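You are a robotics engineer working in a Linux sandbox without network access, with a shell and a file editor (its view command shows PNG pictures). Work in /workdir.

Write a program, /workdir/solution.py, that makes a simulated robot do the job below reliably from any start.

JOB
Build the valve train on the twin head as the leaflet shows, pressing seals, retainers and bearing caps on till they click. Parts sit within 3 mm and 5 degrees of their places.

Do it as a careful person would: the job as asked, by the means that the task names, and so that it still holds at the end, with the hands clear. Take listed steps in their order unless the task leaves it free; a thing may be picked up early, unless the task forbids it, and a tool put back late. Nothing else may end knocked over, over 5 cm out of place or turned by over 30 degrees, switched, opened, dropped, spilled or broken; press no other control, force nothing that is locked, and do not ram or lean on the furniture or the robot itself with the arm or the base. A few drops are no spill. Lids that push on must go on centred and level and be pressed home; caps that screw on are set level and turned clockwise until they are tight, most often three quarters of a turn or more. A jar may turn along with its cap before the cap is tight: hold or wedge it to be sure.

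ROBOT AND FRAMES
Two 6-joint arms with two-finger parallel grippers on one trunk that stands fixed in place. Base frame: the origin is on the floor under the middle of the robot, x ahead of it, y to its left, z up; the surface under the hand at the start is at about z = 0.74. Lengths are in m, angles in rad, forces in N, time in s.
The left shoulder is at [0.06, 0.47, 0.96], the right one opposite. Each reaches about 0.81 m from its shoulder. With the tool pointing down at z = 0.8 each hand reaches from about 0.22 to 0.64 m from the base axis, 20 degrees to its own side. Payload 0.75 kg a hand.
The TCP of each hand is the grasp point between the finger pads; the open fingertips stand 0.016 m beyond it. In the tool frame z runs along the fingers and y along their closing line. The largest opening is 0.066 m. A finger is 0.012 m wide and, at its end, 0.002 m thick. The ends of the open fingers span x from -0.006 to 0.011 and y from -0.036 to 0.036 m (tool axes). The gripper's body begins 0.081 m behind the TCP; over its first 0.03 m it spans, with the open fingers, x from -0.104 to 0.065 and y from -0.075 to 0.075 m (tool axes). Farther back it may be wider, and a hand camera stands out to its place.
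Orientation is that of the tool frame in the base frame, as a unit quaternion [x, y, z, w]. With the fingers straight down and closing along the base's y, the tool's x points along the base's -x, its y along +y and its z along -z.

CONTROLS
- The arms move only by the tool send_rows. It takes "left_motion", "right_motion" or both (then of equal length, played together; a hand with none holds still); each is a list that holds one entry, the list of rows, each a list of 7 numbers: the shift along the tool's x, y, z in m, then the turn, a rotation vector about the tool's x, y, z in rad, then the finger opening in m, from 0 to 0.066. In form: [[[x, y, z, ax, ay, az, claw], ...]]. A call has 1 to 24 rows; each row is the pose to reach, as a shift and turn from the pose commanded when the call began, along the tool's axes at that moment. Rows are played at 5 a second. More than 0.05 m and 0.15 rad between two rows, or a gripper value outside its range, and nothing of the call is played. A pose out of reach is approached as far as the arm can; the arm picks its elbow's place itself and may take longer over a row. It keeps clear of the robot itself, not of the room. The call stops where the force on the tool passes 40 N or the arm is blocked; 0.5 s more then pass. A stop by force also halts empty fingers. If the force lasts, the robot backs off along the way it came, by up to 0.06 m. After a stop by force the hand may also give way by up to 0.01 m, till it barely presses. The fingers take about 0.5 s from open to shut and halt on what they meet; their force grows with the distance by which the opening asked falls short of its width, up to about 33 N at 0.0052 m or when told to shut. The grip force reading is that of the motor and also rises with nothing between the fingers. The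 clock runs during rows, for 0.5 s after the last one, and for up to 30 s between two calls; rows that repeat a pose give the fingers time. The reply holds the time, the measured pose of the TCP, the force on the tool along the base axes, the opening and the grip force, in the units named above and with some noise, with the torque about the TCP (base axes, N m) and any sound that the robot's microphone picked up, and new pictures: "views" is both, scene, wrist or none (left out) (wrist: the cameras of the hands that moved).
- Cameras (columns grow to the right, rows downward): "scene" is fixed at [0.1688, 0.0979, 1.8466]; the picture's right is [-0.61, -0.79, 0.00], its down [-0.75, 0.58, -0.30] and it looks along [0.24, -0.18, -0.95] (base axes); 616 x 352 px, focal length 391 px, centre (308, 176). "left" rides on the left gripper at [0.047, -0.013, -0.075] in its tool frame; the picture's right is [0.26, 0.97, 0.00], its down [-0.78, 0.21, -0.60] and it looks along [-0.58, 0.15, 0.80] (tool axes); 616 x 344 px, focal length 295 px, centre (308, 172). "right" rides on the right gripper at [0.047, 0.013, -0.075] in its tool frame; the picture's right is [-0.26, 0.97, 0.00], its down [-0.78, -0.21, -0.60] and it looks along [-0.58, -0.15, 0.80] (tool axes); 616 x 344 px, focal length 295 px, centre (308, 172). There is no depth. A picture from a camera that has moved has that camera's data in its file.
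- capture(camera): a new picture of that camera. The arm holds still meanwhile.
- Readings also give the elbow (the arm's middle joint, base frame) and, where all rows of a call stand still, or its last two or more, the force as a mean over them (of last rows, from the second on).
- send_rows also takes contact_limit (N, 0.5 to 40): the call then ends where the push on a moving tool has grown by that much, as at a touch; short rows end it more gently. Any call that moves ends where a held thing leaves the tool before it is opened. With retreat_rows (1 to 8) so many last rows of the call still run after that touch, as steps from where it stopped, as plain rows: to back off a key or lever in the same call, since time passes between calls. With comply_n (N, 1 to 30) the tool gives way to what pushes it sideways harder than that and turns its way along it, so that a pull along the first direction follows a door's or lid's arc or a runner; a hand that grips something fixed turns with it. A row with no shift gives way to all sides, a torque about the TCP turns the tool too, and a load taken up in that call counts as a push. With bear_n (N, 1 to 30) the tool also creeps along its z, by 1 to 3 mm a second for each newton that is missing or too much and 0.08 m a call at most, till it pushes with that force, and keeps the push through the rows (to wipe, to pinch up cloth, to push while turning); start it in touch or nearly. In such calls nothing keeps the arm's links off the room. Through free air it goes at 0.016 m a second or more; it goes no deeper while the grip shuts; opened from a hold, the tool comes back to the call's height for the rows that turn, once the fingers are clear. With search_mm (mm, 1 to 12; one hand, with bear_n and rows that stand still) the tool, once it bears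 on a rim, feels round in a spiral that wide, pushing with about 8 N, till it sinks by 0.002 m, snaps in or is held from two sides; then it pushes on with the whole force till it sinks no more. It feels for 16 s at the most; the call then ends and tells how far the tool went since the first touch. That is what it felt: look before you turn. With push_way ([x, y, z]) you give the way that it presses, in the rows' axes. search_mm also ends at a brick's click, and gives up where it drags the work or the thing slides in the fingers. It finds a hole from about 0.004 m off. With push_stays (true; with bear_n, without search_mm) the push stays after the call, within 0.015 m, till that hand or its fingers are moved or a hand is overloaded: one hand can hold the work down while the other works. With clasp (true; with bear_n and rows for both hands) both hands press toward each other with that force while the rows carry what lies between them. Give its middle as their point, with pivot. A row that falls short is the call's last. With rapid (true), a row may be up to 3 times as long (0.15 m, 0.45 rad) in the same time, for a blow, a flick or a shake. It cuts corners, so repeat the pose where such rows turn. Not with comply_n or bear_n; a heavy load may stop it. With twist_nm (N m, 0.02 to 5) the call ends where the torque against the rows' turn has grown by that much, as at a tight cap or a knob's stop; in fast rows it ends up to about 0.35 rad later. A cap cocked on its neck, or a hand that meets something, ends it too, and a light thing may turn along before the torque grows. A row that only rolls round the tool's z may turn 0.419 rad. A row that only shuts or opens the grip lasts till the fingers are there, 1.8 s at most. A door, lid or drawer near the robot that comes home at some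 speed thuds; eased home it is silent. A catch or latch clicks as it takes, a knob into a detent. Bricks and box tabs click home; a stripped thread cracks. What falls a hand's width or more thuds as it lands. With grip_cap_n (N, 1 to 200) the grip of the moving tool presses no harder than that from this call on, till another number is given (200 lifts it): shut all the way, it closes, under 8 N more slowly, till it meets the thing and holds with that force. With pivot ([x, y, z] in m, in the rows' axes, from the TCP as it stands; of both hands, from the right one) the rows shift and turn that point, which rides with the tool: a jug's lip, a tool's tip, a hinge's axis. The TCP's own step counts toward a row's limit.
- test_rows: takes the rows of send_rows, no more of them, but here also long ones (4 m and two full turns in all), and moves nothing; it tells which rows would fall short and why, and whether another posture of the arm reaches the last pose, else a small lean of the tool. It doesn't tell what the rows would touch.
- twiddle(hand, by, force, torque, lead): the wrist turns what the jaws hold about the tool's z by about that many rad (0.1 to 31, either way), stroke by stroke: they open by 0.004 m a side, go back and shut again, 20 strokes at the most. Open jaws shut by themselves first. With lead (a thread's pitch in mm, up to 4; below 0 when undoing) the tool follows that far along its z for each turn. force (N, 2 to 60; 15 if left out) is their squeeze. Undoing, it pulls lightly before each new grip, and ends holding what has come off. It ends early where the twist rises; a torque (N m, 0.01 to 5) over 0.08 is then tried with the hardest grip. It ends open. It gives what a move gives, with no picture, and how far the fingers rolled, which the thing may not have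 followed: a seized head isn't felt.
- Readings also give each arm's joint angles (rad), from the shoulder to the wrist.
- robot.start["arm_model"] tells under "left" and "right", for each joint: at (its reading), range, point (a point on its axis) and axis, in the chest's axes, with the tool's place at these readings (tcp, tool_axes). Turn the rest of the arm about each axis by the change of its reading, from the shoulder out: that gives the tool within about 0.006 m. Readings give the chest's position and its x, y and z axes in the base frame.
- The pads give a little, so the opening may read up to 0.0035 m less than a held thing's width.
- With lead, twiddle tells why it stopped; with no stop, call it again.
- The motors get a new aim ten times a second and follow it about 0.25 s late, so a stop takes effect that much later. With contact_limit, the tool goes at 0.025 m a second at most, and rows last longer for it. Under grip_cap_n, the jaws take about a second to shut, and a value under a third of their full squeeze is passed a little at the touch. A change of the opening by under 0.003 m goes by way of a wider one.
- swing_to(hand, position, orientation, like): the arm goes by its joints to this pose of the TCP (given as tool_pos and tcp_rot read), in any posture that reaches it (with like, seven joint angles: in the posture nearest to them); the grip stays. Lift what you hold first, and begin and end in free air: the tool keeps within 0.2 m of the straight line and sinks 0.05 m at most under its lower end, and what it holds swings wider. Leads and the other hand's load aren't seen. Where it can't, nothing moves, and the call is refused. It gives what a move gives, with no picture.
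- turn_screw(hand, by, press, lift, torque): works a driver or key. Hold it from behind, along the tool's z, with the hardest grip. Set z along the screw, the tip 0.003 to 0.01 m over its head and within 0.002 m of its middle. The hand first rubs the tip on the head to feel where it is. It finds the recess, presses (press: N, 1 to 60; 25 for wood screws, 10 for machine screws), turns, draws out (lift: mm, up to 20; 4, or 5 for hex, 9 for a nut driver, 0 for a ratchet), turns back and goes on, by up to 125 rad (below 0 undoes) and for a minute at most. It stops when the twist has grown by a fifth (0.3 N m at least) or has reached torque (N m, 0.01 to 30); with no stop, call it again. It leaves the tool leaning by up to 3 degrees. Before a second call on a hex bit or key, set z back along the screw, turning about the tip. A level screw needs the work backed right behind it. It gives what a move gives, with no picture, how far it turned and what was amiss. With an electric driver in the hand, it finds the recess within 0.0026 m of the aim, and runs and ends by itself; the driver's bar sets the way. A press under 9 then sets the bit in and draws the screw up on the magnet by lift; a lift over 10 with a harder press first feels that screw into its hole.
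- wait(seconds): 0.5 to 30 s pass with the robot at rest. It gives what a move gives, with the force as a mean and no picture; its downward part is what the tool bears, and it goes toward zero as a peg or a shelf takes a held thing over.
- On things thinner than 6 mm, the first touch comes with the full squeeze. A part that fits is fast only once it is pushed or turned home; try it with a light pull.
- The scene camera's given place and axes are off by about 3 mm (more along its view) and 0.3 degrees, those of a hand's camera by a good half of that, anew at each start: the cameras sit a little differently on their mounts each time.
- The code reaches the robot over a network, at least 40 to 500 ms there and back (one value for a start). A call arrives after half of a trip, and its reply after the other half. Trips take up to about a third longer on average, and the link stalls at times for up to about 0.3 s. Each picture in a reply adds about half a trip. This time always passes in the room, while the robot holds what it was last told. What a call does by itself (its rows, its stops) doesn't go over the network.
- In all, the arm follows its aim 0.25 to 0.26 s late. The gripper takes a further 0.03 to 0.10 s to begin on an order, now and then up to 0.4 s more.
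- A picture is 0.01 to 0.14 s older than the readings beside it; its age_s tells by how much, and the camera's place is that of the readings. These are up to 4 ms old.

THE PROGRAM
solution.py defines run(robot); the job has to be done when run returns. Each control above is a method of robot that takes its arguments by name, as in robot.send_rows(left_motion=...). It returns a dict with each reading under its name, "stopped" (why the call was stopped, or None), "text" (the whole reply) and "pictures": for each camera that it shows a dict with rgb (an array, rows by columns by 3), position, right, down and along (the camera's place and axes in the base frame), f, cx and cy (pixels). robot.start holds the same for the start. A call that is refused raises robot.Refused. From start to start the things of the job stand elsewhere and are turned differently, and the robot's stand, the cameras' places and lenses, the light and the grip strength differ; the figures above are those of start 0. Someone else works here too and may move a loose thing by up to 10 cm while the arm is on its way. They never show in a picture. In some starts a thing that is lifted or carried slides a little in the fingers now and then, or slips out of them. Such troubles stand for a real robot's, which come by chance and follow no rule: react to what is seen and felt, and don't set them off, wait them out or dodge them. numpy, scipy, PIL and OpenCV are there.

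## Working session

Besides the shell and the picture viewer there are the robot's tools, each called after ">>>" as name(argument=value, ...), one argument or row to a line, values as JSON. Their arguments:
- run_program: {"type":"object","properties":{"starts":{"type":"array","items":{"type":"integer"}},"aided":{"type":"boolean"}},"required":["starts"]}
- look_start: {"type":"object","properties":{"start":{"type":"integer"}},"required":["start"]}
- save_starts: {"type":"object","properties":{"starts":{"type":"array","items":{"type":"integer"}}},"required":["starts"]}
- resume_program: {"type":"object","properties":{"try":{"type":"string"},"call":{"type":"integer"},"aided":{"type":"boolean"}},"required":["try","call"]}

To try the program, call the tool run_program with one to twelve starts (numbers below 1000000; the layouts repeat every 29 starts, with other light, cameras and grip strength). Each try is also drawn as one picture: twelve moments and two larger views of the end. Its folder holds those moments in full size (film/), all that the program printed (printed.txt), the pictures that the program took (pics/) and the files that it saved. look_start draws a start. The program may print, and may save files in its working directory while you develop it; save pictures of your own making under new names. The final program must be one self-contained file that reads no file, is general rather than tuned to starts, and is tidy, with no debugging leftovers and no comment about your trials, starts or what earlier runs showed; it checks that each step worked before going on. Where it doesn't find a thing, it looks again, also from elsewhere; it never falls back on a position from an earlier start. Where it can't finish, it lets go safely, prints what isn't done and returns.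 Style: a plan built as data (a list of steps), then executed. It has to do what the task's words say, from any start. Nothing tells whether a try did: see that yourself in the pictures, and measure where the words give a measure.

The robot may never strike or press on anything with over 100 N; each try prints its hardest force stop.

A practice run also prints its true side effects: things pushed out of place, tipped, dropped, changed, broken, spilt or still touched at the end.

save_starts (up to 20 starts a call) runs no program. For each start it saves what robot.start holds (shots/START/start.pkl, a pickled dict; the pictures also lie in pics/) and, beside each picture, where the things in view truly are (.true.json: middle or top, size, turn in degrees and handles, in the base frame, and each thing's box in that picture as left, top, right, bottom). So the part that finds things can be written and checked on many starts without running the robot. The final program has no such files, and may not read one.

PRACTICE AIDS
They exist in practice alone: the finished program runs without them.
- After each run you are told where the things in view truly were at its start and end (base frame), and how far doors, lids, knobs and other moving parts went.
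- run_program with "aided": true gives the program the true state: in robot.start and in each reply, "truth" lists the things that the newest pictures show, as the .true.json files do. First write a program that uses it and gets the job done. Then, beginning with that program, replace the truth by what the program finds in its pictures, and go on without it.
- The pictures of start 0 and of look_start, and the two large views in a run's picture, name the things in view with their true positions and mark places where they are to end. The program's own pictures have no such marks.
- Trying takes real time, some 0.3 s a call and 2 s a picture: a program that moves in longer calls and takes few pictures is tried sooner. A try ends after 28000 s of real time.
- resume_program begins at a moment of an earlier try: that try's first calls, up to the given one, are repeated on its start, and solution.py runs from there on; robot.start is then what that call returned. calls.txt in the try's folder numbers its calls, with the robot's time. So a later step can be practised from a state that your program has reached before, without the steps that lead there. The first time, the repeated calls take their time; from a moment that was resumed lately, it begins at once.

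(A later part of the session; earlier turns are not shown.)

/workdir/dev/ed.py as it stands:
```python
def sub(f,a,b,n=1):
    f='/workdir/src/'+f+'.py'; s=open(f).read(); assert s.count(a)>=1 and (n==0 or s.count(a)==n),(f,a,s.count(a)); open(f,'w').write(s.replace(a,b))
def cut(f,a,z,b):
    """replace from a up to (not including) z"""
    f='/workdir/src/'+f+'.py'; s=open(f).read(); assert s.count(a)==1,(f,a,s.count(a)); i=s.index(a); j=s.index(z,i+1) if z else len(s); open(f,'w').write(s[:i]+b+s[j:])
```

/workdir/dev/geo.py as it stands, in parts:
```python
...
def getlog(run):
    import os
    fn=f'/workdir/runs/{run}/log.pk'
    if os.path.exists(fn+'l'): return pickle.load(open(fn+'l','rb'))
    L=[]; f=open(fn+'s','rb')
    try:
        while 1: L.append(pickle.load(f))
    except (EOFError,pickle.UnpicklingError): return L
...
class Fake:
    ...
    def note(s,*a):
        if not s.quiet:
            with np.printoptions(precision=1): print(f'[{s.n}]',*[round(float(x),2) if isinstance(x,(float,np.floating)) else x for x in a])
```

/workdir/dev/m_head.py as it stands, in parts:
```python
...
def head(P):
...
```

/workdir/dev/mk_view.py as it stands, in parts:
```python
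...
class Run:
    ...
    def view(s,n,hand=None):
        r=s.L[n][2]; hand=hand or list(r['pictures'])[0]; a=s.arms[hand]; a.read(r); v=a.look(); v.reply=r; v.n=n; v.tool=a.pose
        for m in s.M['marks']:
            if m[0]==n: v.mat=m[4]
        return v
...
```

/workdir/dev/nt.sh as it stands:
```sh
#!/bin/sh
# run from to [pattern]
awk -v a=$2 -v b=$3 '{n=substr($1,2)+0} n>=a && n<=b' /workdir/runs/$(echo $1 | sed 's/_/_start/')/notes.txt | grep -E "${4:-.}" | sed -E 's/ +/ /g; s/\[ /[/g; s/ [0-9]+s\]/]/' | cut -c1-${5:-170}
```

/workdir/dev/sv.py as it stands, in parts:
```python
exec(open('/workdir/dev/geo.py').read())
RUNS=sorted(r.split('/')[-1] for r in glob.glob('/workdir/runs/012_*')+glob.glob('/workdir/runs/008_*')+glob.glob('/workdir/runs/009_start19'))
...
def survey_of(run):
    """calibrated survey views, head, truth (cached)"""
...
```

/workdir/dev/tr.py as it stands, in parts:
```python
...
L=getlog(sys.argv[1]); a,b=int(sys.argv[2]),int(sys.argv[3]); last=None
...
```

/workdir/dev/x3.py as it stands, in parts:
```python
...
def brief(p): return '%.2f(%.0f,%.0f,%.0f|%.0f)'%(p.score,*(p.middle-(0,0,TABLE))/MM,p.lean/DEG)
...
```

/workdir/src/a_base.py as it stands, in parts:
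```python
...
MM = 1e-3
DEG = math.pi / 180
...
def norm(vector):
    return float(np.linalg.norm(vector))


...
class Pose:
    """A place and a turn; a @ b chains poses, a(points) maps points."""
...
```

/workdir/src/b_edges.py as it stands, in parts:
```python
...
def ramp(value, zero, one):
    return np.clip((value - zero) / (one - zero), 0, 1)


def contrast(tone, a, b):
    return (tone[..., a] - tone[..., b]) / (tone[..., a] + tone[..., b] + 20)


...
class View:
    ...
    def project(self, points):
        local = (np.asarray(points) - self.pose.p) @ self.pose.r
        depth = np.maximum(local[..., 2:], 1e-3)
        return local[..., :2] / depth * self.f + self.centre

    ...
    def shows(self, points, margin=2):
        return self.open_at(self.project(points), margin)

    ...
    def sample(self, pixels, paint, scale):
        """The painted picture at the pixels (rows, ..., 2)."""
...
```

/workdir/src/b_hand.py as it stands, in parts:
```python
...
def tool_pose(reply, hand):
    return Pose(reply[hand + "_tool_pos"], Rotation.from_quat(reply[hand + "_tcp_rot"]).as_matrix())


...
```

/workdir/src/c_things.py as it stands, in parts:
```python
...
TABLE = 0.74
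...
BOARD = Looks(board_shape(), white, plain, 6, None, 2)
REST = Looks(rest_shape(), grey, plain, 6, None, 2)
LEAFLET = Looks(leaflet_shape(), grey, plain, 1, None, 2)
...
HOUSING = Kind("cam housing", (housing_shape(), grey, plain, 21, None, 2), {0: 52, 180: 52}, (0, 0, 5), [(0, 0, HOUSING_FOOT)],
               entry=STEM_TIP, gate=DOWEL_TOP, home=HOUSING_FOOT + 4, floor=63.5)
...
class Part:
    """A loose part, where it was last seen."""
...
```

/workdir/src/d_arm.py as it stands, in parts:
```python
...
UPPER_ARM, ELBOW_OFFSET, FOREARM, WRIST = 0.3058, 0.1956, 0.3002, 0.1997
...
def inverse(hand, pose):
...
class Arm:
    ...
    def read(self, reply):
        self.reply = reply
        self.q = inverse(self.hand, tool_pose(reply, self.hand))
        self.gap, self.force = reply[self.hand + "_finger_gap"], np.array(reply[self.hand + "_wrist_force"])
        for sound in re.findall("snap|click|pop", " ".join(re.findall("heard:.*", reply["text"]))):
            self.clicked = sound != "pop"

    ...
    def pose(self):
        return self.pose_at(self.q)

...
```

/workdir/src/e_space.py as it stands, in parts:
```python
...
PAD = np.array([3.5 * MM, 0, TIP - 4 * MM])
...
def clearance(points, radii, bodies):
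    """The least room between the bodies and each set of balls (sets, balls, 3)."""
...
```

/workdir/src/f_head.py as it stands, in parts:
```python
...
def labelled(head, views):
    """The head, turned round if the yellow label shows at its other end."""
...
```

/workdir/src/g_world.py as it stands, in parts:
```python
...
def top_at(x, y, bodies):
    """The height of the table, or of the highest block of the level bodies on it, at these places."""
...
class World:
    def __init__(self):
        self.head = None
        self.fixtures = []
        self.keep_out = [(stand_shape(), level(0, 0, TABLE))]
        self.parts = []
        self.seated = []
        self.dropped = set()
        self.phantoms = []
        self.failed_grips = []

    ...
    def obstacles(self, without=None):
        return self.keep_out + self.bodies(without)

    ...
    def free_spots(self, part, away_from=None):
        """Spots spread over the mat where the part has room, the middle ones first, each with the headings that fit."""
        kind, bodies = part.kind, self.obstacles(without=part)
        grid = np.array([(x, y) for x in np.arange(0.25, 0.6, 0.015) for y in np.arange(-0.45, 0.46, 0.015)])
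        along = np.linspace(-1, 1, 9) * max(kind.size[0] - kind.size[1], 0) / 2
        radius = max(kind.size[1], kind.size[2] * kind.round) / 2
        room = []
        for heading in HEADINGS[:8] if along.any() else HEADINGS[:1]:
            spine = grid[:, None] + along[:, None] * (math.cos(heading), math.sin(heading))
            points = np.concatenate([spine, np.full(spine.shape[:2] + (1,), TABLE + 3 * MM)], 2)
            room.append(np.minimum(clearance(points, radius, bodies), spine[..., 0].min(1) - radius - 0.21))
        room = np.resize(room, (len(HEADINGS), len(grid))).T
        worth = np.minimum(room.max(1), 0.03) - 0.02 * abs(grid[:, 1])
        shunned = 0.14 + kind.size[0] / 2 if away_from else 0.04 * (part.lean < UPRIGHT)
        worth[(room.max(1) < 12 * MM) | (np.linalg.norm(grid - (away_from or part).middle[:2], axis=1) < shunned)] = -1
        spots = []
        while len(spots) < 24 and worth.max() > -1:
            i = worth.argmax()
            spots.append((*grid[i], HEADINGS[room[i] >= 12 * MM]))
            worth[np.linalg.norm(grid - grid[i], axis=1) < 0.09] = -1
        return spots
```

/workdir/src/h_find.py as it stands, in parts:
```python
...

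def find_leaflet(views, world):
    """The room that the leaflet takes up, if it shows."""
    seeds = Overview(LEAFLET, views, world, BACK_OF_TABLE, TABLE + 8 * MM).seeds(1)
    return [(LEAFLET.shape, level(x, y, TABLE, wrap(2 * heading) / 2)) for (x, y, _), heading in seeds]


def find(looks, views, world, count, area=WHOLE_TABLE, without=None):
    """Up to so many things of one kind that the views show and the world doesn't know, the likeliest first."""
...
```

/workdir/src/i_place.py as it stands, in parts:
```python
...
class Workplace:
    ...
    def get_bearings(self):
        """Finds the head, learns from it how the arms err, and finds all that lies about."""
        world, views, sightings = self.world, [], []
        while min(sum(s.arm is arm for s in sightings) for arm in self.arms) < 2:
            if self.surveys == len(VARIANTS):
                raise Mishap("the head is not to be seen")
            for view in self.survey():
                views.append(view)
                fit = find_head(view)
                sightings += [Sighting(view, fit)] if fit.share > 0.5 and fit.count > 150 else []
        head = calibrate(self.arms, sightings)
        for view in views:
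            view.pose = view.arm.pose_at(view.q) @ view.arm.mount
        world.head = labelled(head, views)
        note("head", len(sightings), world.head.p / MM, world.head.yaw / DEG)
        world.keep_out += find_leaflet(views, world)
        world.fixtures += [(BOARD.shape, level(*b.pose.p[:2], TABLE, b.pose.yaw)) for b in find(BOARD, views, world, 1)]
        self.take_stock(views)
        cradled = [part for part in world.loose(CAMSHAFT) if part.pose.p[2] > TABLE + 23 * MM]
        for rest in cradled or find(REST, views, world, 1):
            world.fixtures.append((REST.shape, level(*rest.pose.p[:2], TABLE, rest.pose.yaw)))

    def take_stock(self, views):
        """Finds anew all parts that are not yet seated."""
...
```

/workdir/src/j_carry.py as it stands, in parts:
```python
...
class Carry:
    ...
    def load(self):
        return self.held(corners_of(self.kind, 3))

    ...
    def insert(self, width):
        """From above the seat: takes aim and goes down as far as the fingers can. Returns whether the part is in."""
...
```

View /workdir/v/a.png

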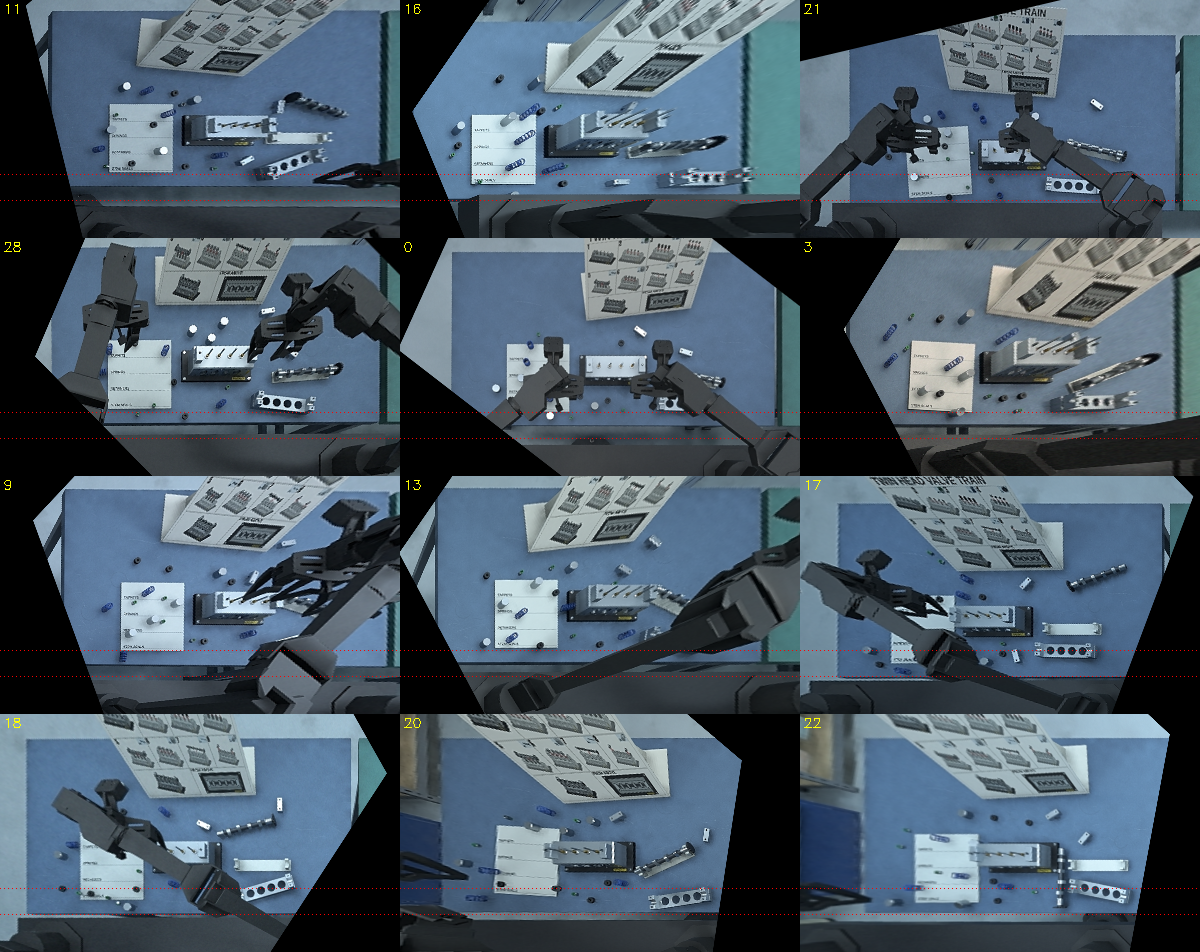

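```bash
cd /workdir && sed -n 136,361p src/b_edges.py
```

```text
# ---------------------------------------------------------------- pictures

MAT_COLOUR = np.array([100.0, 130.0, 165.0])


def ramp(value, zero, one):
    return np.clip((value - zero) / (one - zero), 0, 1)


def contrast(tone, a, b):
    return (tone[..., a] - tone[..., b]) / (tone[..., a] + tone[..., b] + 20)


# Paints: each turns a picture in nominal light, with so many pixels to the metre, into one that brings something out.

def plain(tone, scale):
    return tone


def lightened(tone, scale):
    return 23 * np.sqrt(tone)


def rubber_edges(tone, scale):
    light = lightened(tone, scale)
    return np.dstack([2.2 * (light[..., 1] - light[..., 2]), 0.8 * light[..., 1]])


def rubber(tone, scale):
    return ramp(contrast(tone, 1, 2), -0.06, 0.03) * ramp(contrast(tone, 1, 0), 0.06, 0.14)


def closed_up(image, width):
    size = int(np.clip(width, 3, 35)) | 1
    return cv2.morphologyEx(image, cv2.MORPH_CLOSE, cv2.getStructuringElement(cv2.MORPH_ELLIPSE, (size, size)))


def coil(tone, scale):
    """The blue of springs, closed up between the coils."""
    return closed_up(ramp(contrast(tone, 2, 1), 0.14, 0.25), 11 * MM * scale)


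def wire_edges(tone, scale):
    """The blue of springs, against mat, white and black alike."""
    return 7 * np.clip(tone @ np.float32([0.55, -1, 0.455]), 0, 18)


def coil_edges(tone, scale):
    return closed_up(cv2.GaussianBlur(wire_edges(tone, scale), (0, 0), 0.6), 9 * MM * scale)


def black(tone, scale):
    return ramp(tone[..., 2], 140, 105) * ramp(contrast(tone, 2, 0), 0.23, 0.18) * ramp(contrast(tone, 1, 2), 0.03, 0)


def grey(tone, scale):
    return ramp(contrast(tone, 2, 0), 0.2, 0.14)


def metal(tone, scale):
    return grey(tone, scale) * ramp(tone[..., 1], 75, 105)


def white(tone, scale):
    return grey(tone, scale) * ramp(tone[..., 1], 140, 180)


def brass(tone, scale):
    return ramp(contrast(tone, 0, 2), 0.08, 0.2) * (tone[..., 0] > 0.9 * tone[..., 1])


class View:
    """A picture with its camera's pose (x right, y down, z along)."""

    def __init__(self, picture):
        self.rgb = np.asarray(picture["rgb"], np.uint8)
        self.f = float(picture["f"])
        self.centre = np.array([picture["cx"] - 0.5, picture["cy"] - 0.5])
        u, _, v = np.linalg.svd(np.array([picture["right"], picture["down"], picture["along"]], float).T)
        self.pose = Pose(picture["position"], u @ v)
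        self.covered = np.zeros(self.rgb.shape[:2], np.uint8)
        self.mat = MAT_COLOUR

    def project(self, points):
        local = (np.asarray(points) - self.pose.p) @ self.pose.r
        depth = np.maximum(local[..., 2:], 1e-3)
        return local[..., :2] / depth * self.f + self.centre

    def scale(self, point):
        """Pixels to the metre at a point."""
        return self.f / max((point - self.pose.p) @ self.pose.r[:, 2], 0.02)

    def ray(self, pixels):
        flat = (np.asarray(pixels, float) - self.centre) / self.f
        return np.concatenate([flat, np.ones(flat.shape[:-1] + (1,))], -1) @ self.pose.r.T

    def at_height(self, pixels, z):
        rays = self.ray(pixels)
        return self.pose.p + rays * (z - self.pose.p[2]) / np.minimum(rays[..., 2:], -1e-3)

    def open_at(self, pixels, margin=2):
        """Which pixels lie in the picture and are not behind a finger."""
        h, w = self.covered.shape
        u, v = np.moveaxis(np.rint(np.clip(pixels, -1, 1e4)).astype(int), -1, 0)
        inside = (u >= margin) & (v >= margin) & (u < w - margin) & (v < h - margin)
        return inside & (self.covered[np.clip(v, 0, h - 1), np.clip(u, 0, w - 1)] == 0)

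    def shows(self, points, margin=2):
        return self.open_at(self.project(points), margin)

    def painted(self, paint, scale, low=(0, 0), high=(None, None)):
        tone = self.rgb[low[1]:high[1], low[0]:high[0]] * (MAT_COLOUR / self.mat).astype(np.float32)
        return paint(cv2.GaussianBlur(tone, (0, 0), 0.7), scale)

    def sample(self, pixels, paint, scale):
        """The painted picture at the pixels (rows, ..., 2)."""
        flat, size, margin = pixels.reshape(-1, 2), np.array(self.rgb.shape[1::-1]), 4 + 8 * MM * scale
        low = np.clip(flat.min(0) - margin, 0, size - 2).astype(int)
        image = self.painted(paint, scale, low, np.clip(flat.max(0) + margin, low + 2, size).astype(int))
        places = (pixels - low).astype(np.float32).reshape(len(pixels), -1, 2)
        found = cv2.remap(image, places, None, cv2.INTER_LINEAR, borderMode=cv2.BORDER_REPLICATE)
        return found.reshape(pixels.shape[:-1] + image.shape[2:])

    def balance(self, usual):
        """Takes the mat's colour as the measure of the light; the usual one where little mat shows."""
        pixels = self.rgb[::4, ::4][self.covered[::4, ::4] == 0] + 1.0
        red, green, blue = pixels.T
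        matlike = (blue > 1.35 * red) & (blue < 2.2 * red) & (blue > 1.1 * green) & (blue < 1.5 * green) & (green > 60)
        self.mat = np.median(pixels[matlike], 0) if matlike.sum() > 500 else usual


def edge_profiles(view, pixels, normals, reach, paint, scale):
    """How strong an edge lies across each normal, at whole pixels from -reach to reach."""
    spots = pixels[:, None] + np.arange(-reach - 1, reach + 2)[:, None] * normals[:, None]
    lanes = spots[:, :, None] + np.array([-1, 0, 1])[:, None] * (normals[:, ::-1] * (1, -1))[:, None, None]
    values = view.sample(lanes, paint, scale).reshape(lanes.shape[:3] + (-1,))
    ahead, aside = values[:, 2:] - values[:, :-2], values[:, :, 2] - values[:, :, 0]
    across = np.sqrt(((3 * ahead[:, :, 0] + 10 * ahead[:, :, 1] + 3 * ahead[:, :, 2]) ** 2).mean(2)) / 32
    along = np.sqrt(((3 * aside[:, :-2] + 10 * aside[:, 1:-1] + 3 * aside[:, 2:]) ** 2).mean(2)) / 32
    return across, (along < 0.55 * across + 0.5) & view.open_at(spots[:, 1:-1], 1)


def find_edges(view, pixels, normals, reach, paint, scale, keep=3):
    """The few strongest edges along each normal: their offsets (px) and strengths (0 to 1)."""
    strength, valid = edge_profiles(view, pixels, normals, reach + 1, paint, scale)
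    before, here, after = strength[:, :-2], strength[:, 1:-1], strength[:, 2:]
    peaks = np.where((here >= before) & (here > after) & valid[:, 1:-1] & (here > 2.5), here, 0)
    offsets = np.arange(-reach, reach + 1) + 0.5 * (after - before) / np.maximum(2 * here - before - after, 1e-3)
    best = np.argsort(-peaks, 1)[:, :keep]
    peaks = np.take_along_axis(peaks, best, 1)
    weights = np.minimum(peaks / 12, 1) * np.sqrt(peaks / (peaks[:, :1] + 1e-6))
    return np.where(peaks > 0, np.take_along_axis(offsets, best, 1), 99), weights


def visible_edges(view, bodies, blockers=()):
    """The edge points of the bodies (shape, pose) that the view shows, with their normals in it."""
    eye = view.pose.p
    points, tangents = [], []
    for shape, pose in bodies:
        p, t = shape.outline(pose.inv(eye))
        points.append(pose(p))
        tangents.append(t @ pose.r.T)
    points, tangents = np.vstack(points), np.vstack(tangents)
    keep = view.shows(points, 3)
    points, tangents = points[keep], tangents[keep]
    for group, grow in ((bodies, -0.35 * MM), (blockers, 1.2 * MM)):
        keep = ~hidden(points, eye, group, grow)
        points, tangents = points[keep], tangents[keep]
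    pixels = view.project(points)
    ahead = view.project(points + 0.1 * MM * tangents) - pixels
    normals = unit(ahead)[:, ::-1] * (1, -1)
    heading = np.rint(np.arctan2(normals[:, 1], normals[:, 0]) * 4 / math.pi) % 4
    cells = np.floor(pixels / 2.5) @ (4, 4000) + heading
    keep = np.unique(cells, return_index=True)[1]
    return points[keep], pixels[keep], normals[keep]


def edge_jacobian(view, points, normals, pivot):
    """Pixels along each normal for a shift of the points and a turn about the pivot."""
    local = (points - view.pose.p) @ view.pose.r
    slope = np.c_[normals, -(normals * local[:, :2]).sum(1) / local[:, 2]] * (view.f / local[:, 2:])
    slope = slope @ view.pose.r.T
    return np.c_[slope, np.cross(points - pivot, slope)]


def spread(shift, tilt, spin=None, height=None):
    """The weight matrix of a guess that is good to so many mm and degrees."""
    sigma = np.r_[np.array([shift, shift, shift if height is None else height]) * MM,
                  np.array([tilt, tilt, tilt if spin is None else spin]) * DEG]
    return np.diag(sigma ** -2.0)


class Fit:
    """Where a thing's edges fit best, and how sure that is. share: the part of them that was found, count: how many
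    points that is, evenness: the geometric mean of the shares on all its sides."""

    def __init__(self, pose, hits=(), sides=np.zeros(0, int), weight=np.zeros((6, 6))):
        self.pose, self.weight = pose, weight
        self.count = float(np.sum(hits))
        self.share = self.count / max(len(hits), 1)
        shares = (np.bincount(sides, hits, 8) + 0.4 * self.share) / (np.bincount(sides, minlength=8) + 1)
        self.evenness = float(np.prod(shares) ** (1 / 8))


def fit_edges(view, shapes, guess, prior, reaches, blockers=(), paint=plain):
    """Moves a rigid group of shapes (shape, pose in the group) till its edges lie on the view's edges."""
    pose = guess
    for reach in reaches:
        points, pixels, normals = visible_edges(view, [(shape, pose @ within) for shape, within in shapes], blockers)
        if len(points) < 6:
            return Fit(pose)
        offsets, strengths = find_edges(view, pixels, normals, reach, paint, view.scale(pose.p))
        rows = edge_jacobian(view, points, normals, pose.p)
        drift, step = pose.step_from(guess), np.zeros(6)
        for scale in np.geomspace(0.7 * reach, max(0.5, 0.15 * reach), 6):
            miss = offsets - (rows @ step)[:, None]
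            votes = strengths * np.exp(-0.5 * (miss / scale) ** 2)
            votes /= (votes.sum(1, keepdims=True) + 0.15) * max(scale, 0.8) ** 2
            weight = rows.T @ (rows * votes.sum(1)[:, None])
            step += np.linalg.solve(weight + prior, rows.T @ (votes * miss).sum(1) - prior @ (drift + step))
        pose = pose.nudged(step)
    hits = (np.minimum(2 * strengths, 1) * np.exp(-0.5 * ((offsets - (rows @ step)[:, None]) / 0.8) ** 2)).max(1)
    sides = np.floor(np.arctan2(*(pixels - view.project(pose.p)).T) * 4 / math.pi).astype(int) % 8
    return Fit(pose, hits, sides, weight)
```

```bash
cd /workdir && export OMP_NUM_THREADS=1 && cat > /tmp/e3.py <<'E'
import sys; sys.path.insert(0,'/workdir/dev')
from ed import *
sub('b_edges','''def rubber(tone, scale):''','''def bare_mat(tone, scale):
    return ramp(abs(contrast(tone, 2, 0) - 0.23) + abs(contrast(tone, 2, 1) - 0.11), 0.08, 0.05)


def rubber(tone, scale):''')
sub('h_find','''def find_leaflet(views, world):''','''def find_table(views, world):
    """The table's two corners: how far the mat's colour reaches from the head, within the arms' range."""
    x, y = np.meshgrid(np.arange(0.1, 0.7, 5 * MM), np.arange(-0.6, 0.6, 5 * MM), indexing="ij")
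    points = np.dstack([x, y, np.full(x.shape, TABLE)])
    shown = np.array([view.shows(points) for view in views]) & (top_at(x, y, world.obstacles()) == TABLE)
    bare = shown * [view.sample(view.project(points), bare_mat, 0) for view in views]
    limits = []
    for places, middle, others in ((x[:, 0], world.head.p[0], (0, 2)), (y[0], world.head.p[1], (0, 1))):
        beyond = np.r_[places[[0, -1]], places[bare.sum(others) <= 0.2 * shown.sum(others)]]
        limits.append((beyond[beyond < middle].max(), beyond[beyond > middle].min()))
    return np.transpose(limits)


def find_leaflet(views, world):''')
sub('i_place','''        self.take_stock(views)
        cradled''','''        world.table = find_table(views, world)
        note("table", world.table / MM)
        self.take_stock(views)
        cradled''')
sub('g_world','''        self.head = None
''','''        self.head = self.table = None
''')
sub('g_world','''            room.append(np.minimum(clearance(points, radius, bodies), spine[..., 0].min(1) - radius - 0.21))''',
'''            inside = np.minimum(spine - self.table[0], self.table[1] - spine).min((1, 2))
            room.append(np.minimum(clearance(points, radius, bodies), inside - radius - 0.03))''')
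E
python /tmp/e3.py; cat dev/sv.py; cat > /tmp/t.py <<'E'
exec(open('/workdir/dev/sv.py').read())
from multiprocessing import Pool
def one(run):
    V,h,T,A=survey_of(run); W=World(); W.head=labelled(h,V)
    for n,p,r,s in pickle.load(open(f'v/found_{run}.pkl','rb')):
        if n=='board': W.fixtures.append((BOARD.shape,Pose(p,r)))
        if n=='leaflet': W.keep_out.append((LEAFLET.shape,Pose(p,r)))
    t=find_table(V,W); return f'{run} head {W.head.p[:2].round(3)} table {t.T.round(3).tolist()} rel {(t-W.head.p[:2]).T.round(3).tolist()}'
with Pool(2) as P:
    for o in P.imap(one,RUNS): print(o)
E
python /tmp/t.py
```

```text
exec(open('/workdir/dev/geo.py').read())
RUNS=sorted(r.split('/')[-1] for r in glob.glob('/workdir/runs/012_*')+glob.glob('/workdir/runs/008_*')+glob.glob('/workdir/runs/009_start19'))
def all_truth(L):
    T=[]
    for n,k,r in L:
        for t in r.get('truth') or []:
            if 'centre' in t and not any(t['name']==u['name'] and norm(np.subtract(t['centre'],u['centre']))<.004 for u in T): T.append(t)
    return T
def survey_of(run):
    """calibrated survey views, head, truth (cached)"""
    import os
    L=replay(run); S=[r for n,k,r in L[1:] if 'left' in r['pictures'] and 'right' in r['pictures']][:7 if int(run[:3])<=12 else len(SURVEY)]
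    R=Fake(run); R.quiet=True; arms=[Arm(R,h) for h in HANDS]; views=[]
    for r in S:
        for a in arms: a.read(r); views.append(a.look())
    fn=f'/workdir/v/cal_{run}.pkl'
    if not os.path.exists(fn):
        ss=[Sighting(v,f) for v in views for f in [find_head(v)] if f.share>.5 and f.count>150]
        h=calibrate(arms,ss); pickle.dump(([a.errors for a in arms],h.p,h.r),open(fn,'wb'))
    E,p,r=pickle.load(open(fn,'rb'))
    for a,e in zip(arms,E): a.errors=e
    for v in views: v.pose=v.arm.pose_at(v.q)@v.arm.mount
    n=[i for i,x in enumerate(L) if x[2] is S[-1]][0]
    return views,Pose(p,r),all_truth(L[:n+2]),arms
def world_of(run,h,parts=False):
    W=World(); W.head=h
    for n,p,r,s in pickle.load(open(f'/workdir/v/found_{run}.pkl','rb')):
        if n in('board','rest'): W.fixtures.append(((BOARD if n=='board' else REST).shape,Pose(p,r)))
        elif n=='leaflet': W.keep_out.append((LEAFLET.shape,Pose(p,r)))
        elif parts: W.parts.append(Part([k for k in SOUGHT if k.name==n][0],Pose(p,r),s))
    return W
def closeups(run,A):
    for i,(n,kw,r) in enumerate(replay(run)):
        if len(r['pictures'])==1:
            a=A[HANDS.index(list(r['pictures'])[0])]; a.read(r); v=a.look(); v.n=i; v.reply=r; yield v
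008_start0 head [ 0.47 -0.05] table [[0.25, 0.695], [-0.6, 0.595]] rel [[-0.224, 0.221], [-0.554, 0.641]]
008_start11 head [ 0.47 -0.05] table [[0.245, 0.695], [-0.6, 0.595]] rel [[-0.228, 0.222], [-0.551, 0.644]]
008_start19 head [ 0.42 -0.1 ] table [[0.2, 0.695], [-0.6, 0.555]] rel [[-0.225, 0.27], [-0.501, 0.654]]
008_start23 head [ 0.48 -0.06] table [[0.25, 0.695], [-0.6, 0.595]] rel [[-0.227, 0.218], [-0.545, 0.65]]
009_start19 head [ 0.42 -0.1 ] table [[0.2, 0.695], [-0.6, 0.555]] rel [[-0.224, 0.271], [-0.502, 0.653]]
012_start1 head [ 0.43 -0.06] table [[0.205, 0.695], [-0.6, 0.595]] rel [[-0.227, 0.263], [-0.544, 0.651]]
012_start13 head [ 0.47 -0.  ] table [[0.25, 0.695], [-0.6, 0.595]] rel [[-0.223, 0.222], [-0.598, 0.597]]
012_start17 head [ 0.42 -0.  ] table [[0.195, 0.695], [-0.6, 0.595]] rel [[-0.224, 0.276], [-0.599, 0.596]]
012_start18 head [0.42 0.05] table [[0.2, 0.695], [-0.6, 0.595]] rel [[-0.225, 0.27], [-0.653, 0.542]]
012_start20 head [0.42 0.  ] table [[0.19, 0.695], [-0.6, 0.595]] rel [[-0.226, 0.279], [-0.604, 0.591]]
012_start21 head [ 0.37 -0.05] table [[0.175, 0.695], [-0.6, 0.595]] rel [[-0.197, 0.323], [-0.551, 0.644]]
012_start22 head [ 0.42 -0.1 ] table [[0.2, 0.695], [-0.6, 0.555]] rel [[-0.224, 0.271], [-0.501, 0.654]]
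012_start28 head [ 0.47 -0.05] table [[0.245, 0.695], [-0.6, 0.595]] rel [[-0.228, 0.222], [-0.552, 0.643]]
012_start3 head [ 0.47 -0.04] table [[0.25, 0.695], [-0.6, 0.595]] rel [[-0.224, 0.221], [-0.555, 0.64]]
012_start4 head [ 0.43 -0.09] table [[0.2, 0.695], [-0.6, 0.565]] rel [[-0.23, 0.265], [-0.511, 0.654]]
012_start6 head [ 0.42 -0.  ] table [[0.195, 0.695], [-0.6, 0.595]] rel [[-0.226, 0.274], [-0.598, 0.597]]
012_start9 head [ 0.47 -0.1 ] table [[0.245, 0.695], [-0.6, 0.55]] rel [[-0.226, 0.224], [-0.498, 0.652]]
```

```bash
cd /workdir && n=$(grep -m1 '== camshaft' runs/017_start17/notes.txt | sed 's/\[\([0-9]*\).*/\1/'); dev/nt.sh 017_17 $n $((n+45)) '==|spot|ASTRAY|MISHAP|!|mouth|shut|set|hold|at |travel|head' 230 | head -40
```

```text
[461] head 0.65 268.26 [-1.4 -0. 1.1 0.6 1.4 0.3]
[461] == camshaft right cost 0.56 tilt 13.0 0.39(592,-404,23|3) to [0. 0. 123.7]
[461] travel left 0.0 17 22.91
[462] travel right 0.0 9 38.0
[463] spot 0.39(592,-404,23|3) -> 0.47(596,-402,23|4)
[464] mouth 0.61 126.19 0.53 [-0.4 3.2 -1.8 -1.1 -0.4 -0.1]
[469] at [1.4 0.9 1.5] [-7.5 -1.6 0.8]
[470] shut 15.2 [0.6 1.2 0.8]
[471] ! stopped in row 5 (right hand): the arm was blocked; the commanded pose is now the measured one stopped in row 5 (right hand): the arm was blocked; the commanded pose is now the measured one
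[472] travel right 0.95 28 3.0
[473] ! stopped in row 6 (right hand): the force on the tool passed its limit at 40 N (the readings are from after the stop); the commanded pose is now the measured one stopped in row 6 (right hand): the force on the tool passed i
[475] travel right 0.0 2 3.0
[476] hold 0.68 100.6 [-1.3 0.3 3. -0. -0.7 -0.2]
[478] set [0.4 -1.2 -2.9] [8.5 0.1 -7.7]
[481] MISHAP the arm was stopped on its way
[481] == camshaft right cost 0.56 tilt 13.0 0.47(592,-404,23|3) to [0. 0. 123.7]
[481] travel right 0.0 2 3.0
[482] spot 0.47(592,-404,23|3) -> 0.47(592,-407,16|3)
[483] mouth 0.64 134.0 0.5 [-0.6 3.5 3. -0.8 -0.3 0.1]
[485] at [0. -0. 1.9] [-2.4 -0.3 1.7]
[486] shut 18.0 [0. 0.1 1.9]
[487] travel right 0.95 26 3.0
[489] hold 0.68 106.85 [0. 0.2 3.2 0.1 -0.1 0.2]
[489] head 0.75 176.83 [-1.6 -1.6 -0.4 0.3 -0.2 -0. ]
[490] hold 0.68 104.18 [-0.3 -0.2 0.7 0. -0.3 -0.1]
[490] head 0.76 208.74 [0.4 1.8 -0.6 -0.5 0.4 -0.3]
[502] travel right 0.0 14 10.8
[503] head 0.73 634.18 [-0.8 -0.5 -0.7 -0.2 0.3 0. ]
[503] == bearing cap right cost 0.45 tilt 13.0 0.63(568,-118,9|0) to [98.2 0. 123.7]
[503] travel right 0.0 20 3.35
[504] spot 0.63(568,-118,9|0) -> 0.82(567,-117,8|2)
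[505] mouth 0.86 196.39 0.63 [0.5 -0.1 -0.1 -0.3 -0. -0.3]
```

```bash
cd /workdir && export OMP_NUM_THREADS=1 && cat dev/tr.py | head -20; python dev/mk_view.py 2 1 0 017_17:463,464,476,483; python - <<'E'
exec(open('/workdir/dev/mk_view.py').read())
R=Run('017_start17'); a=R.arms['right']
for n in range(463,482):
    nm,kw,r=R.L[n]; a.read(r); print(n,nm,(a.pose(PAD)/MM).round(0),a.q.round(2),a.force,round(a.gap/MM,1),len(kw.get('right_motion',[[]])[0]),r['stopped'] and r['stopped'][:50])
E
```

```text
exec(open('/workdir/dev/geo.py').read())
L=getlog(sys.argv[1]); a,b=int(sys.argv[2]),int(sys.argv[3]); last=None
for i in range(a,min(b+1,len(L))):
    r=L[i][2]
    if r.get('truth') and r['pictures']:
        T=[t for t in r['truth'] if sys.argv[4] in t['name']]
        print(i,round(r['time']),*['%s(%.0f,%.0f,%.0f|%.0f)'%(t['name'][-2:] if len(sys.argv)<6 else t['name'],*(np.array(t['centre'])-(0,0,.74))*1e3,t.get('tilt',0) or 0) for t in T])
463 send_rows [ 584. -388.  887.] [ 0.2   0.65  1.14 -0.15  1.29  1.47] [-10.1  -1.6  -0.5] 65.7 10 None
464 send_rows [ 594. -402.  786.] [ 0.17  0.82  1.19 -0.13  1.09  1.46] [-8.3 -1.2  1.6] 29.8 6 None
465 send_rows [ 595. -399.  765.] [ 0.18  0.86  1.19 -0.16  1.05  1.49] [-8.4 -1.   1.2] 29.8 3 None
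466 send_rows [ 597. -399.  763.] [ 0.18  0.86  1.18 -0.16  1.04  1.49] [-4.9 -1.   2.1] 29.8 3 None
467 send_rows [ 598. -398.  762.] [ 0.18  0.86  1.18 -0.16  1.03  1.5 ] [-1.  -0.3  2.8] 29.8 3 None
468 send_rows [ 594. -400.  760.] [ 0.18  0.87  1.19 -0.17  1.04  1.5 ] [-4.3 -0.8  1.4] 29.8 3 None
469 send_rows [ 594. -400.  760.] [ 0.18  0.87  1.19 -0.17  1.04  1.5 ] [-7.5 -1.6  0.8] 29.8 3 None
470 send_rows [ 595. -401.  760.] [ 0.18  0.87  1.18 -0.17  1.05  1.51] [-9.1 -0.6  1.3] 15.2 2 None
471 send_rows [ 577. -404.  775.] [ 0.18  0.86  1.14 -0.15  1.2   1.48] [-8.1 -0.6 -3.9] 15.2 5 stopped in row 5 (right hand): the arm was blocked
472 swing_to [ 577. -403.  775.] [ 0.18  0.86  1.14 -0.15  1.2   1.48] [-1.4  0.3 -5.1] 15.2 0 None
473 send_rows [ 571. -406.  845.] [ 0.18  0.84  0.96 -0.15  1.52  1.47] [ 1.7 -0.1 -4.3] 15.2 24 stopped in row 6 (right hand): the force on the to
474 send_rows [ 572. -405.  858.] [ 0.18  0.82  0.94 -0.15  1.54  1.47] [  2.1   0.2 -10.1] 15.2 1 None
475 swing_to [ 572. -404.  858.] [ 0.18  0.82  0.94 -0.14  1.54  1.47] [-0.9 -0.2 -4.6] 15.2 0 None
476 send_rows [ 590. -406.  812.] [ 0.17  0.77  1.19 -0.16  1.15  1.48] [12.9  2.4 -9.1] 15.2 3 None
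477 send_rows [ 591. -407.  766.] [ 0.16  0.85  1.2  -0.15  1.05  1.49] [-1.9  0.7 -3.2] 15.2 2 None
478 send_rows [ 592. -405.  762.] [ 0.17  0.85  1.22 -0.16  1.03  1.5 ] [ 8.5  0.1 -7.7] 15.2 2 None
479 send_rows [ 592. -405.  761.] [ 0.17  0.85  1.22 -0.16  1.02  1.5 ] [ 0.3  0.3 -4.7] 15.2 1 None
480 send_rows [ 592. -405.  761.] [ 0.17  0.85  1.22 -0.15  1.02  1.5 ] [ 0.  -0.5 -2.5] 30.4 2 None
481 send_rows [ 592. -405.  810.] [ 0.17  0.76  1.2  -0.14  1.12  1.48] [-0.3  0.2 -3.7] 30.4 4 None
```

```bash
cd /workdir && export OMP_NUM_THREADS=1 && cat > /tmp/t.py <<'E'
exec(open('/workdir/dev/mk_view.py').read())
for run in sorted(glob.glob('/workdir/runs/01[367]_*')):
    run=run.split('/')[-1]; L=getlog(run); kind=None
    for l in open(f'/workdir/runs/{run}/notes.txt'):
        n=int(l[1:l.index(' ')])
        if '== ' in l: w=l.split('== ')[1].split(); kind=w[0]+w[1][:3]; hand='left' if 'left' in l else 'right'
        if ' shut ' in l and kind.startswith('cam') and n+1<len(L):
            r0,(nm,kw,r1)=L[n][2],L[n+1]; rows=kw.get(hand+'_motion',[[[0]*7]])[0]
            q0,q1=[inverse(hand,tool_pose(r,hand)) for r in (r0,r1)]
            out=UPPER_ARM*math.sin(q0[1]+ELBOW_OFFSET)+FOREARM*math.sin(q0[1]+q0[2])
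            print(run[:3]+run[9:],n,kind[:7],hand[0],'out %.2f'%out,'rows',len(rows),'cmd %.0f'%(norm(rows[-1][:3])/MM),'got',(np.subtract(r1[hand+'_tool_pos'],r0[hand+'_tool_pos'])/MM).round(0),'dq1 %.3f'%(q1[1]-q0[1]),r1[hand+'_wrist_force'],(r1['stopped'] or '')[-20:], 'dt %.1f'%(r1['time']-r0['time']))
E
python /tmp/t.py
```

```text
0130 471 camhou r out 0.33 rows 5 cmd 70 got [-2. -1. 63.] dq1 -0.179 [1.1, -0.8, -10.3]  dt 1.6
0130 582 camshaf r out 0.39 rows 4 cmd 56 got [-4. -2. 48.] dq1 -0.113 [0.5, -0.7, -10.9]  dt 1.4
0132 450 camhou r out 0.30 rows 5 cmd 76 got [-0. -3. 62.] dq1 -0.193 [1.0, 1.1, -10.4]  dt 1.8
0132 696 camshaf r out 0.39 rows 4 cmd 51 got [-5. -1. 45.] dq1 -0.103 [0.9, -0.4, -10.7]  dt 1.6
0139 431 camhou r out 0.30 rows 5 cmd 64 got [-1. -2. 60.] dq1 -0.179 [0.7, 0.6, -11.0]  dt 1.6
0139 686 camshaf r out 0.43 rows 4 cmd 55 got [-1. -3. 44.] dq1 -0.083 [1.2, 0.9, -10.7]  dt 1.4
01613 393 camhou r out 0.39 rows 5 cmd 76 got [-2.  1. 63.] dq1 -0.154 [0.3, 0.2, -10.9]  dt 1.9
01613 503 camshaf r out 0.40 rows 4 cmd 69 got [-3. -2. 41.] dq1 -0.096 [0.8, 0.0, -11.6]  dt 1.6
0169 374 camhou r out 0.30 rows 5 cmd 74 got [-1. -2. 62.] dq1 -0.191 [1.1, 1.5, -10.7]  dt 1.6
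0169 504 camshaf r out 0.43 rows 4 cmd 71 got [-5. -1. 47.] dq1 -0.102 [0.4, 1.0, -10.9]  dt 1.4
01716 319 camhou r out 0.32 rows 5 cmd 73 got [-2. -1. 64.] dq1 -0.194 [-0.4, 0.3, -11.0]  dt 1.6
01716 333 camhou l out 0.39 rows 9 cmd 136 got [ -1.   4. 118.] dq1 -0.254 [0.3, -1.2, -8.9]  dt 2.4
01716 470 camshaf r out 0.42 rows 4 cmd 69 got [-3. -1. 47.] dq1 -0.097 [0.8, -0.2, -10.0]  dt 1.4
01716 483 camshaf l out 0.51 rows 5 cmd 89 got [-1.  5. 58.] dq1 -0.101 [1.1, -1.8, -10.5]  dt 1.6
01717 352 camhou r out 0.33 rows 5 cmd 75 got [-2. -1. 62.] dq1 -0.171 [0.1, 0.2, -11.1]  dt 1.5
01717 470 camshaf r out 0.53 rows 5 cmd 89 got [-17.  -3.  14.] dq1 -0.008 [-8.1, -0.6, -3.9] now the measured one dt 1.9
01717 486 camshaf r out 0.53 rows 5 cmd 90 got [-5.  1. 61.] dq1 -0.104 [2.2, 0.1, -11.3]  dt 1.5
01721 416 camhou r out 0.27 rows 5 cmd 73 got [-4.  2. 64.] dq1 -0.218 [0.4, -0.7, -10.7]  dt 1.7
01721 428 camhou r out 0.53 rows 5 cmd 92 got [-4. -1. 60.] dq1 -0.099 [2.0, 0.6, -10.0]  dt 1.6
01721 542 camshaf r out 0.34 rows 4 cmd 64 got [-3.  0. 49.] dq1 -0.129 [0.3, 0.1, -11.7]  dt 1.5
01723 389 camhou r out 0.30 rows 5 cmd 74 got [-2.  1. 64.] dq1 -0.199 [0.0, 0.6, -10.4]  dt 1.7
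01723 507 camshaf r out 0.49 rows 2 cmd 0 got [-2. -1. -3.] dq1 0.007 [-2.9, -1.2, 0.1]  dt 1.2
01723 533 camshaf r out 0.49 rows 6 cmd 92 got [-4. -0. 68.] dq1 -0.122 [0.9, -0.4, -10.0]  dt 1.8
01728 398 camhou r out 0.29 rows 5 cmd 75 got [-3. -2. 63.] dq1 -0.209 [-0.1, 0.1, -10.4]  dt 1.8
01728 510 camshaf r out 0.38 rows 4 cmd 65 got [-4. -1. 49.] dq1 -0.119 [1.0, -0.8, -10.9]  dt 1.6
```

```bash
cd /workdir && for r in 28 23 16 21; do for n in $(grep ASTRAY runs/017_start$r/notes.txt | sed 's/\[\([0-9]*\).*/\1/'); do echo "--$r"; dev/nt.sh 017_$r $((n-9)) $((n+6)) '==|spot|ASTRAY|MISHAP|!|mouth|shut|at ' 150; done; done
```

```text
--28
[14] == tappet right cost 2.3 tilt 20.0 0.75(573,-21,11|1) to [35.5 0. 73.9]
[15] spot 0.75(573,-21,11|1) -> 0.78(573,-21,11|1)
[16] mouth 0.78 125.85 0.55 [-0. 1. -0. -0.3 0.3 -0. ]
[19] at [0.2 0.3 3.2] [5.7 4.9 3.5]
[20] shut 32.0 [-0.4 0.2 1.1]
[23] ASTRAY the fingers did not close on it
[25] spot 0.78(573,-20,11|0) -> 0.72(577,-21,11|1)
[27] spot 0.78(573,-20,11|0) -> 0.69(577,-22,11|0)
[29] spot 0.78(573,-20,11|0) -> 0.72(577,-21,11|1)
[29] == tappet right cost 3.37 tilt 40.0 0.72(577,-21,11|1) to [49. -24. 73.9]
--23
[255] == valve spring right cost 0.06 tilt 4.0 0.63(265,-105,17|0) to [63. 0. 62.]
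[257] spot 0.63(265,-105,17|0) -> 0.81(265,-105,18|1)
[258] mouth 0.11 20.73 0.0 [0.3 0. 0.3 0. 0.4 0. ]
[261] ASTRAY it has gone from between the fingers
[262] spot 0.81(265,-105,18|1) -> 0.80(293,-149,18|1)
[262] == valve spring right cost 0.11 tilt 4.0 0.80(293,-149,18|1) to [63. 0. 62.]
[263] spot 0.80(293,-149,18|1) -> 0.77(292,-150,18|1)
[264] mouth 0.47 90.09 0.96 [-1. -0.5 0. -1. 1.6 -0. ]
[266] at [-0.5 -0.4 -0.6] [-2.9 -3.9 2.6]
[267] shut 22.4 [-0.7 -0.6 -0.5]
--23
[502] == camshaft right cost 0.68 tilt 13.0 0.32(528,-343,28|1) to [0. 0. 123.7]
[503] spot 0.32(528,-343,28|1) -> 0.44(526,-335,28|4)
[504] mouth 0.45 81.45 0.49 [1.5 -1.3 -1.6 2.1 0.5 -0.9]
[506] at [-0.4 0.2 0.7] [0.4 0.9 2.4]
[507] shut 0.0 [-2.8 0.1 -1.3]
[510] ASTRAY the fingers did not close on it
[511] spot 0.44(528,-336,27|6) -> 0.30(521,-312,29|0)
[512] spot 0.44(528,-336,27|6) -> 0.58(533,-339,18|3)
[514] spot 0.44(528,-336,27|6) -> 0.53(533,-339,18|2)
--16
[419] spot 0.81(204,383,12|0) -> 0.54(203,383,11|0)
[420] ! None left hand out of reach, approached as far as the arm can: row 3 (row 3: the arm would meet the robot's body; short by 0.005 m and 0.0 rad
[420] mouth 0.7 113.64 0.16 [0.4 -0.3 -0. 0.1 0. -0. ]
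[421] ! None left hand out of reach, approached as far as the arm can: row 1 (row 1: the arm would meet the robot's body; short by 0.008 m and 0.0 rad
[422] ! None left hand out of reach, approached as far as the arm can: row 1 (row 1: the arm would meet the robot's body; short by 0.013 m and 0.017 r
[423] ! None left hand out of reach, approached as far as the arm can: row 1 (row 1: the arm would meet the robot's body; short by 0.014 m and 0.017 r
[424] ! None left hand out of reach, approached as far as the arm can: row 1 (row 1: the arm would meet the robot's body; short by 0.014 m and 0.017 r
[425] ! None left hand out of reach, approached as far as the arm can: row 1 (row 1: the arm would meet the robot's body; short by 0.014 m and 0.017 r
[428] ASTRAY the fingers met something on their way down
[430] spot 0.54(203,382,11|0) -> 0.78(205,383,11|0)
[430] == tappet left cost 6.68 tilt 20.0 0.78(205,383,11|0) to [63. 0. 86.]
[431] spot 0.78(205,383,11|0) -> 0.30(203,382,12|0)
[431] ASTRAY it is not where it was seen
[432] spot 0.78(205,383,11|0) -> 0.83(204,383,11|0)
[432] == tappet left cost 1.97 tilt -25.0 0.83(204,383,11|0) to [26.5 10.5 73.9]
[433] spot 0.83(204,383,11|0) -> 0.93(204,383,11|1)
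[434] mouth 0.99 92.96 0.97 [0.4 -0.5 0.3 -0. -0.1 -0. ]
--16
[422] ! None left hand out of reach, approached as far as the arm can: row 1 (row 1: the arm would meet the robot's body; short by 0.013 m and 0.017 r
[423] ! None left hand out of reach, approached as far as the arm can: row 1 (row 1: the arm would meet the robot's body; short by 0.014 m and 0.017 r
[424] ! None left hand out of reach, approached as far as the arm can: row 1 (row 1: the arm would meet the robot's body; short by 0.014 m and 0.017 r
[425] ! None left hand out of reach, approached as far as the arm can: row 1 (row 1: the arm would meet the robot's body; short by 0.014 m and 0.017 r
[428] ASTRAY the fingers met something on their way down
[430] spot 0.54(203,382,11|0) -> 0.78(205,383,11|0)
[430] == tappet left cost 6.68 tilt 20.0 0.78(205,383,11|0) to [63. 0. 86.]
[431] spot 0.78(205,383,11|0) -> 0.30(203,382,12|0)
[431] ASTRAY it is not where it was seen
[432] spot 0.78(205,383,11|0) -> 0.83(204,383,11|0)
[432] == tappet left cost 1.97 tilt -25.0 0.83(204,383,11|0) to [26.5 10.5 73.9]
[433] spot 0.83(204,383,11|0) -> 0.93(204,383,11|1)
[434] mouth 0.99 92.96 0.97 [0.4 -0.5 0.3 -0. -0.1 -0. ]
[437] at [-0.6 0.1 0.5] [0.7 -1.1 1.8]
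--21
[488] == tappet left cost 1.54 tilt 13.0 0.79(453,203,18|0) to [-21. 0. 86.]
[490] spot 0.79(453,203,18|0) -> 0.84(453,203,17|0)
[491] mouth 0.06 7.4 1.0 [-2.8 -0.7 -0.3 -0. 0. -0. ]
[494] ASTRAY it has gone from between the fingers
[495] spot 0.84(453,203,17|0) -> 0.70(444,285,18|1)
[495] == tappet left cost 1.57 tilt 4.0 0.70(444,285,18|1) to [-21. 0. 86.]
[496] spot 0.70(444,285,18|1) -> 0.87(446,284,16|0)
[497] mouth 0.86 98.18 1.0 [0.4 0.4 0.2 0.3 -0.6 -0. ]
[500] at [-1. 0.4 0.2] [0. 0.1 1.7]
```

```bash
cd /workdir && export OMP_NUM_THREADS=1 && cat > /tmp/t.py <<'E'
exec(open('/workdir/dev/sv.py').read())
from multiprocessing import Pool
def one(run):
    V,h,T,A=survey_of(run); W=World(); W.head=labelled(h,V)
    for n,p,r,s in pickle.load(open(f'v/found_{run}.pkl','rb')):
        if n=='board': W.fixtures.append((BOARD.shape,Pose(p,r)))
        if n=='leaflet': W.keep_out.append((LEAFLET.shape,Pose(p,r)))
        if n=='cam housing': W.parts.append(Part(HOUSING,Pose(p,r)))
    return f'{run} '+' '.join(brief(p)+'y%.0f'%(p.pose.yaw/DEG) for p in find(REST,V,W,3))+str([t['centre'] for t in T if 'rest' in t['name']])
with Pool(2) as P:
    for o in P.imap(one,RUNS): print(o)
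E
python /tmp/t.py
```

```text
008_start0 0.89(453,-333,15|0)y78 0.86(446,-360,15|0)y78 0.65(457,-303,16|0)y80[[0.447, -0.356, 0.755]]
008_start11 0.75(447,-361,16|2)y90 0.71(447,-376,15|1)y91 0.65(446,-320,16|0)y91[]
008_start19 0.83(440,-461,15|0)y101 0.79(434,-429,14|0)y101 0.64(428,-398,15|0)y101[]
008_start23 0.84(445,-355,15|0)y89 0.67(443,-377,15|1)y89 0.58(444,-414,15|0)y90[]
009_start19 0.81(441,-459,15|0)y101 0.80(436,-432,14|0)y101 0.66(429,-397,15|0)y101[]
012_start1 0.81(398,-413,15|0)y105 0.76(392,-390,15|0)y105 0.69(188,-356,15|0)y89[[0.391, -0.382, 0.755]]
012_start13 0.56(443,668,16|0)y-0 0.53(378,667,16|0)y0 0.50(408,667,16|0)y0[]
012_start17 0.92(390,-302,14|0)y90 0.73(390,-330,15|0)y90 0.69(390,-276,15|0)y90[[0.395, -0.3, 0.755]]
012_start18 0.91(394,-251,14|1)y90 0.79(187,-276,15|0)y90 0.79(187,-242,15|0)y89[[0.395, -0.25, 0.755]]
012_start20 0.65(411,-299,15|0)y115 0.63(397,-268,15|2)y115 0.38(389,-249,16|1)y116[]
012_start21 0.77(392,-369,15|1)y77 0.66(385,-399,16|0)y77 0.61(399,-340,16|0)y77[]
012_start22 0.96(392,-400,15|0)y90 0.79(392,-374,15|0)y90 0.56(391,-460,15|0)y90[]
012_start28 0.80(440,-399,16|0)y95 0.71(439,-387,16|0)y95 0.63(443,-427,15|0)y95[]
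012_start3 0.81(446,-389,15|0)y112 0.80(442,-376,14|0)y112 0.57(467,349,21|0)y177[]
012_start4 0.95(407,-391,14|0)y91 0.77(406,-364,14|0)y91 0.66(195,-271,15|0)y91[]
012_start6 0.92(387,-300,16|0)y89 0.76(387,-327,16|0)y89 0.70(387,-272,16|0)y89[]
012_start9 0.82(479,-395,16|0)y73 0.80(488,-368,15|0)y73 0.66(471,-423,16|0)y73[]
```

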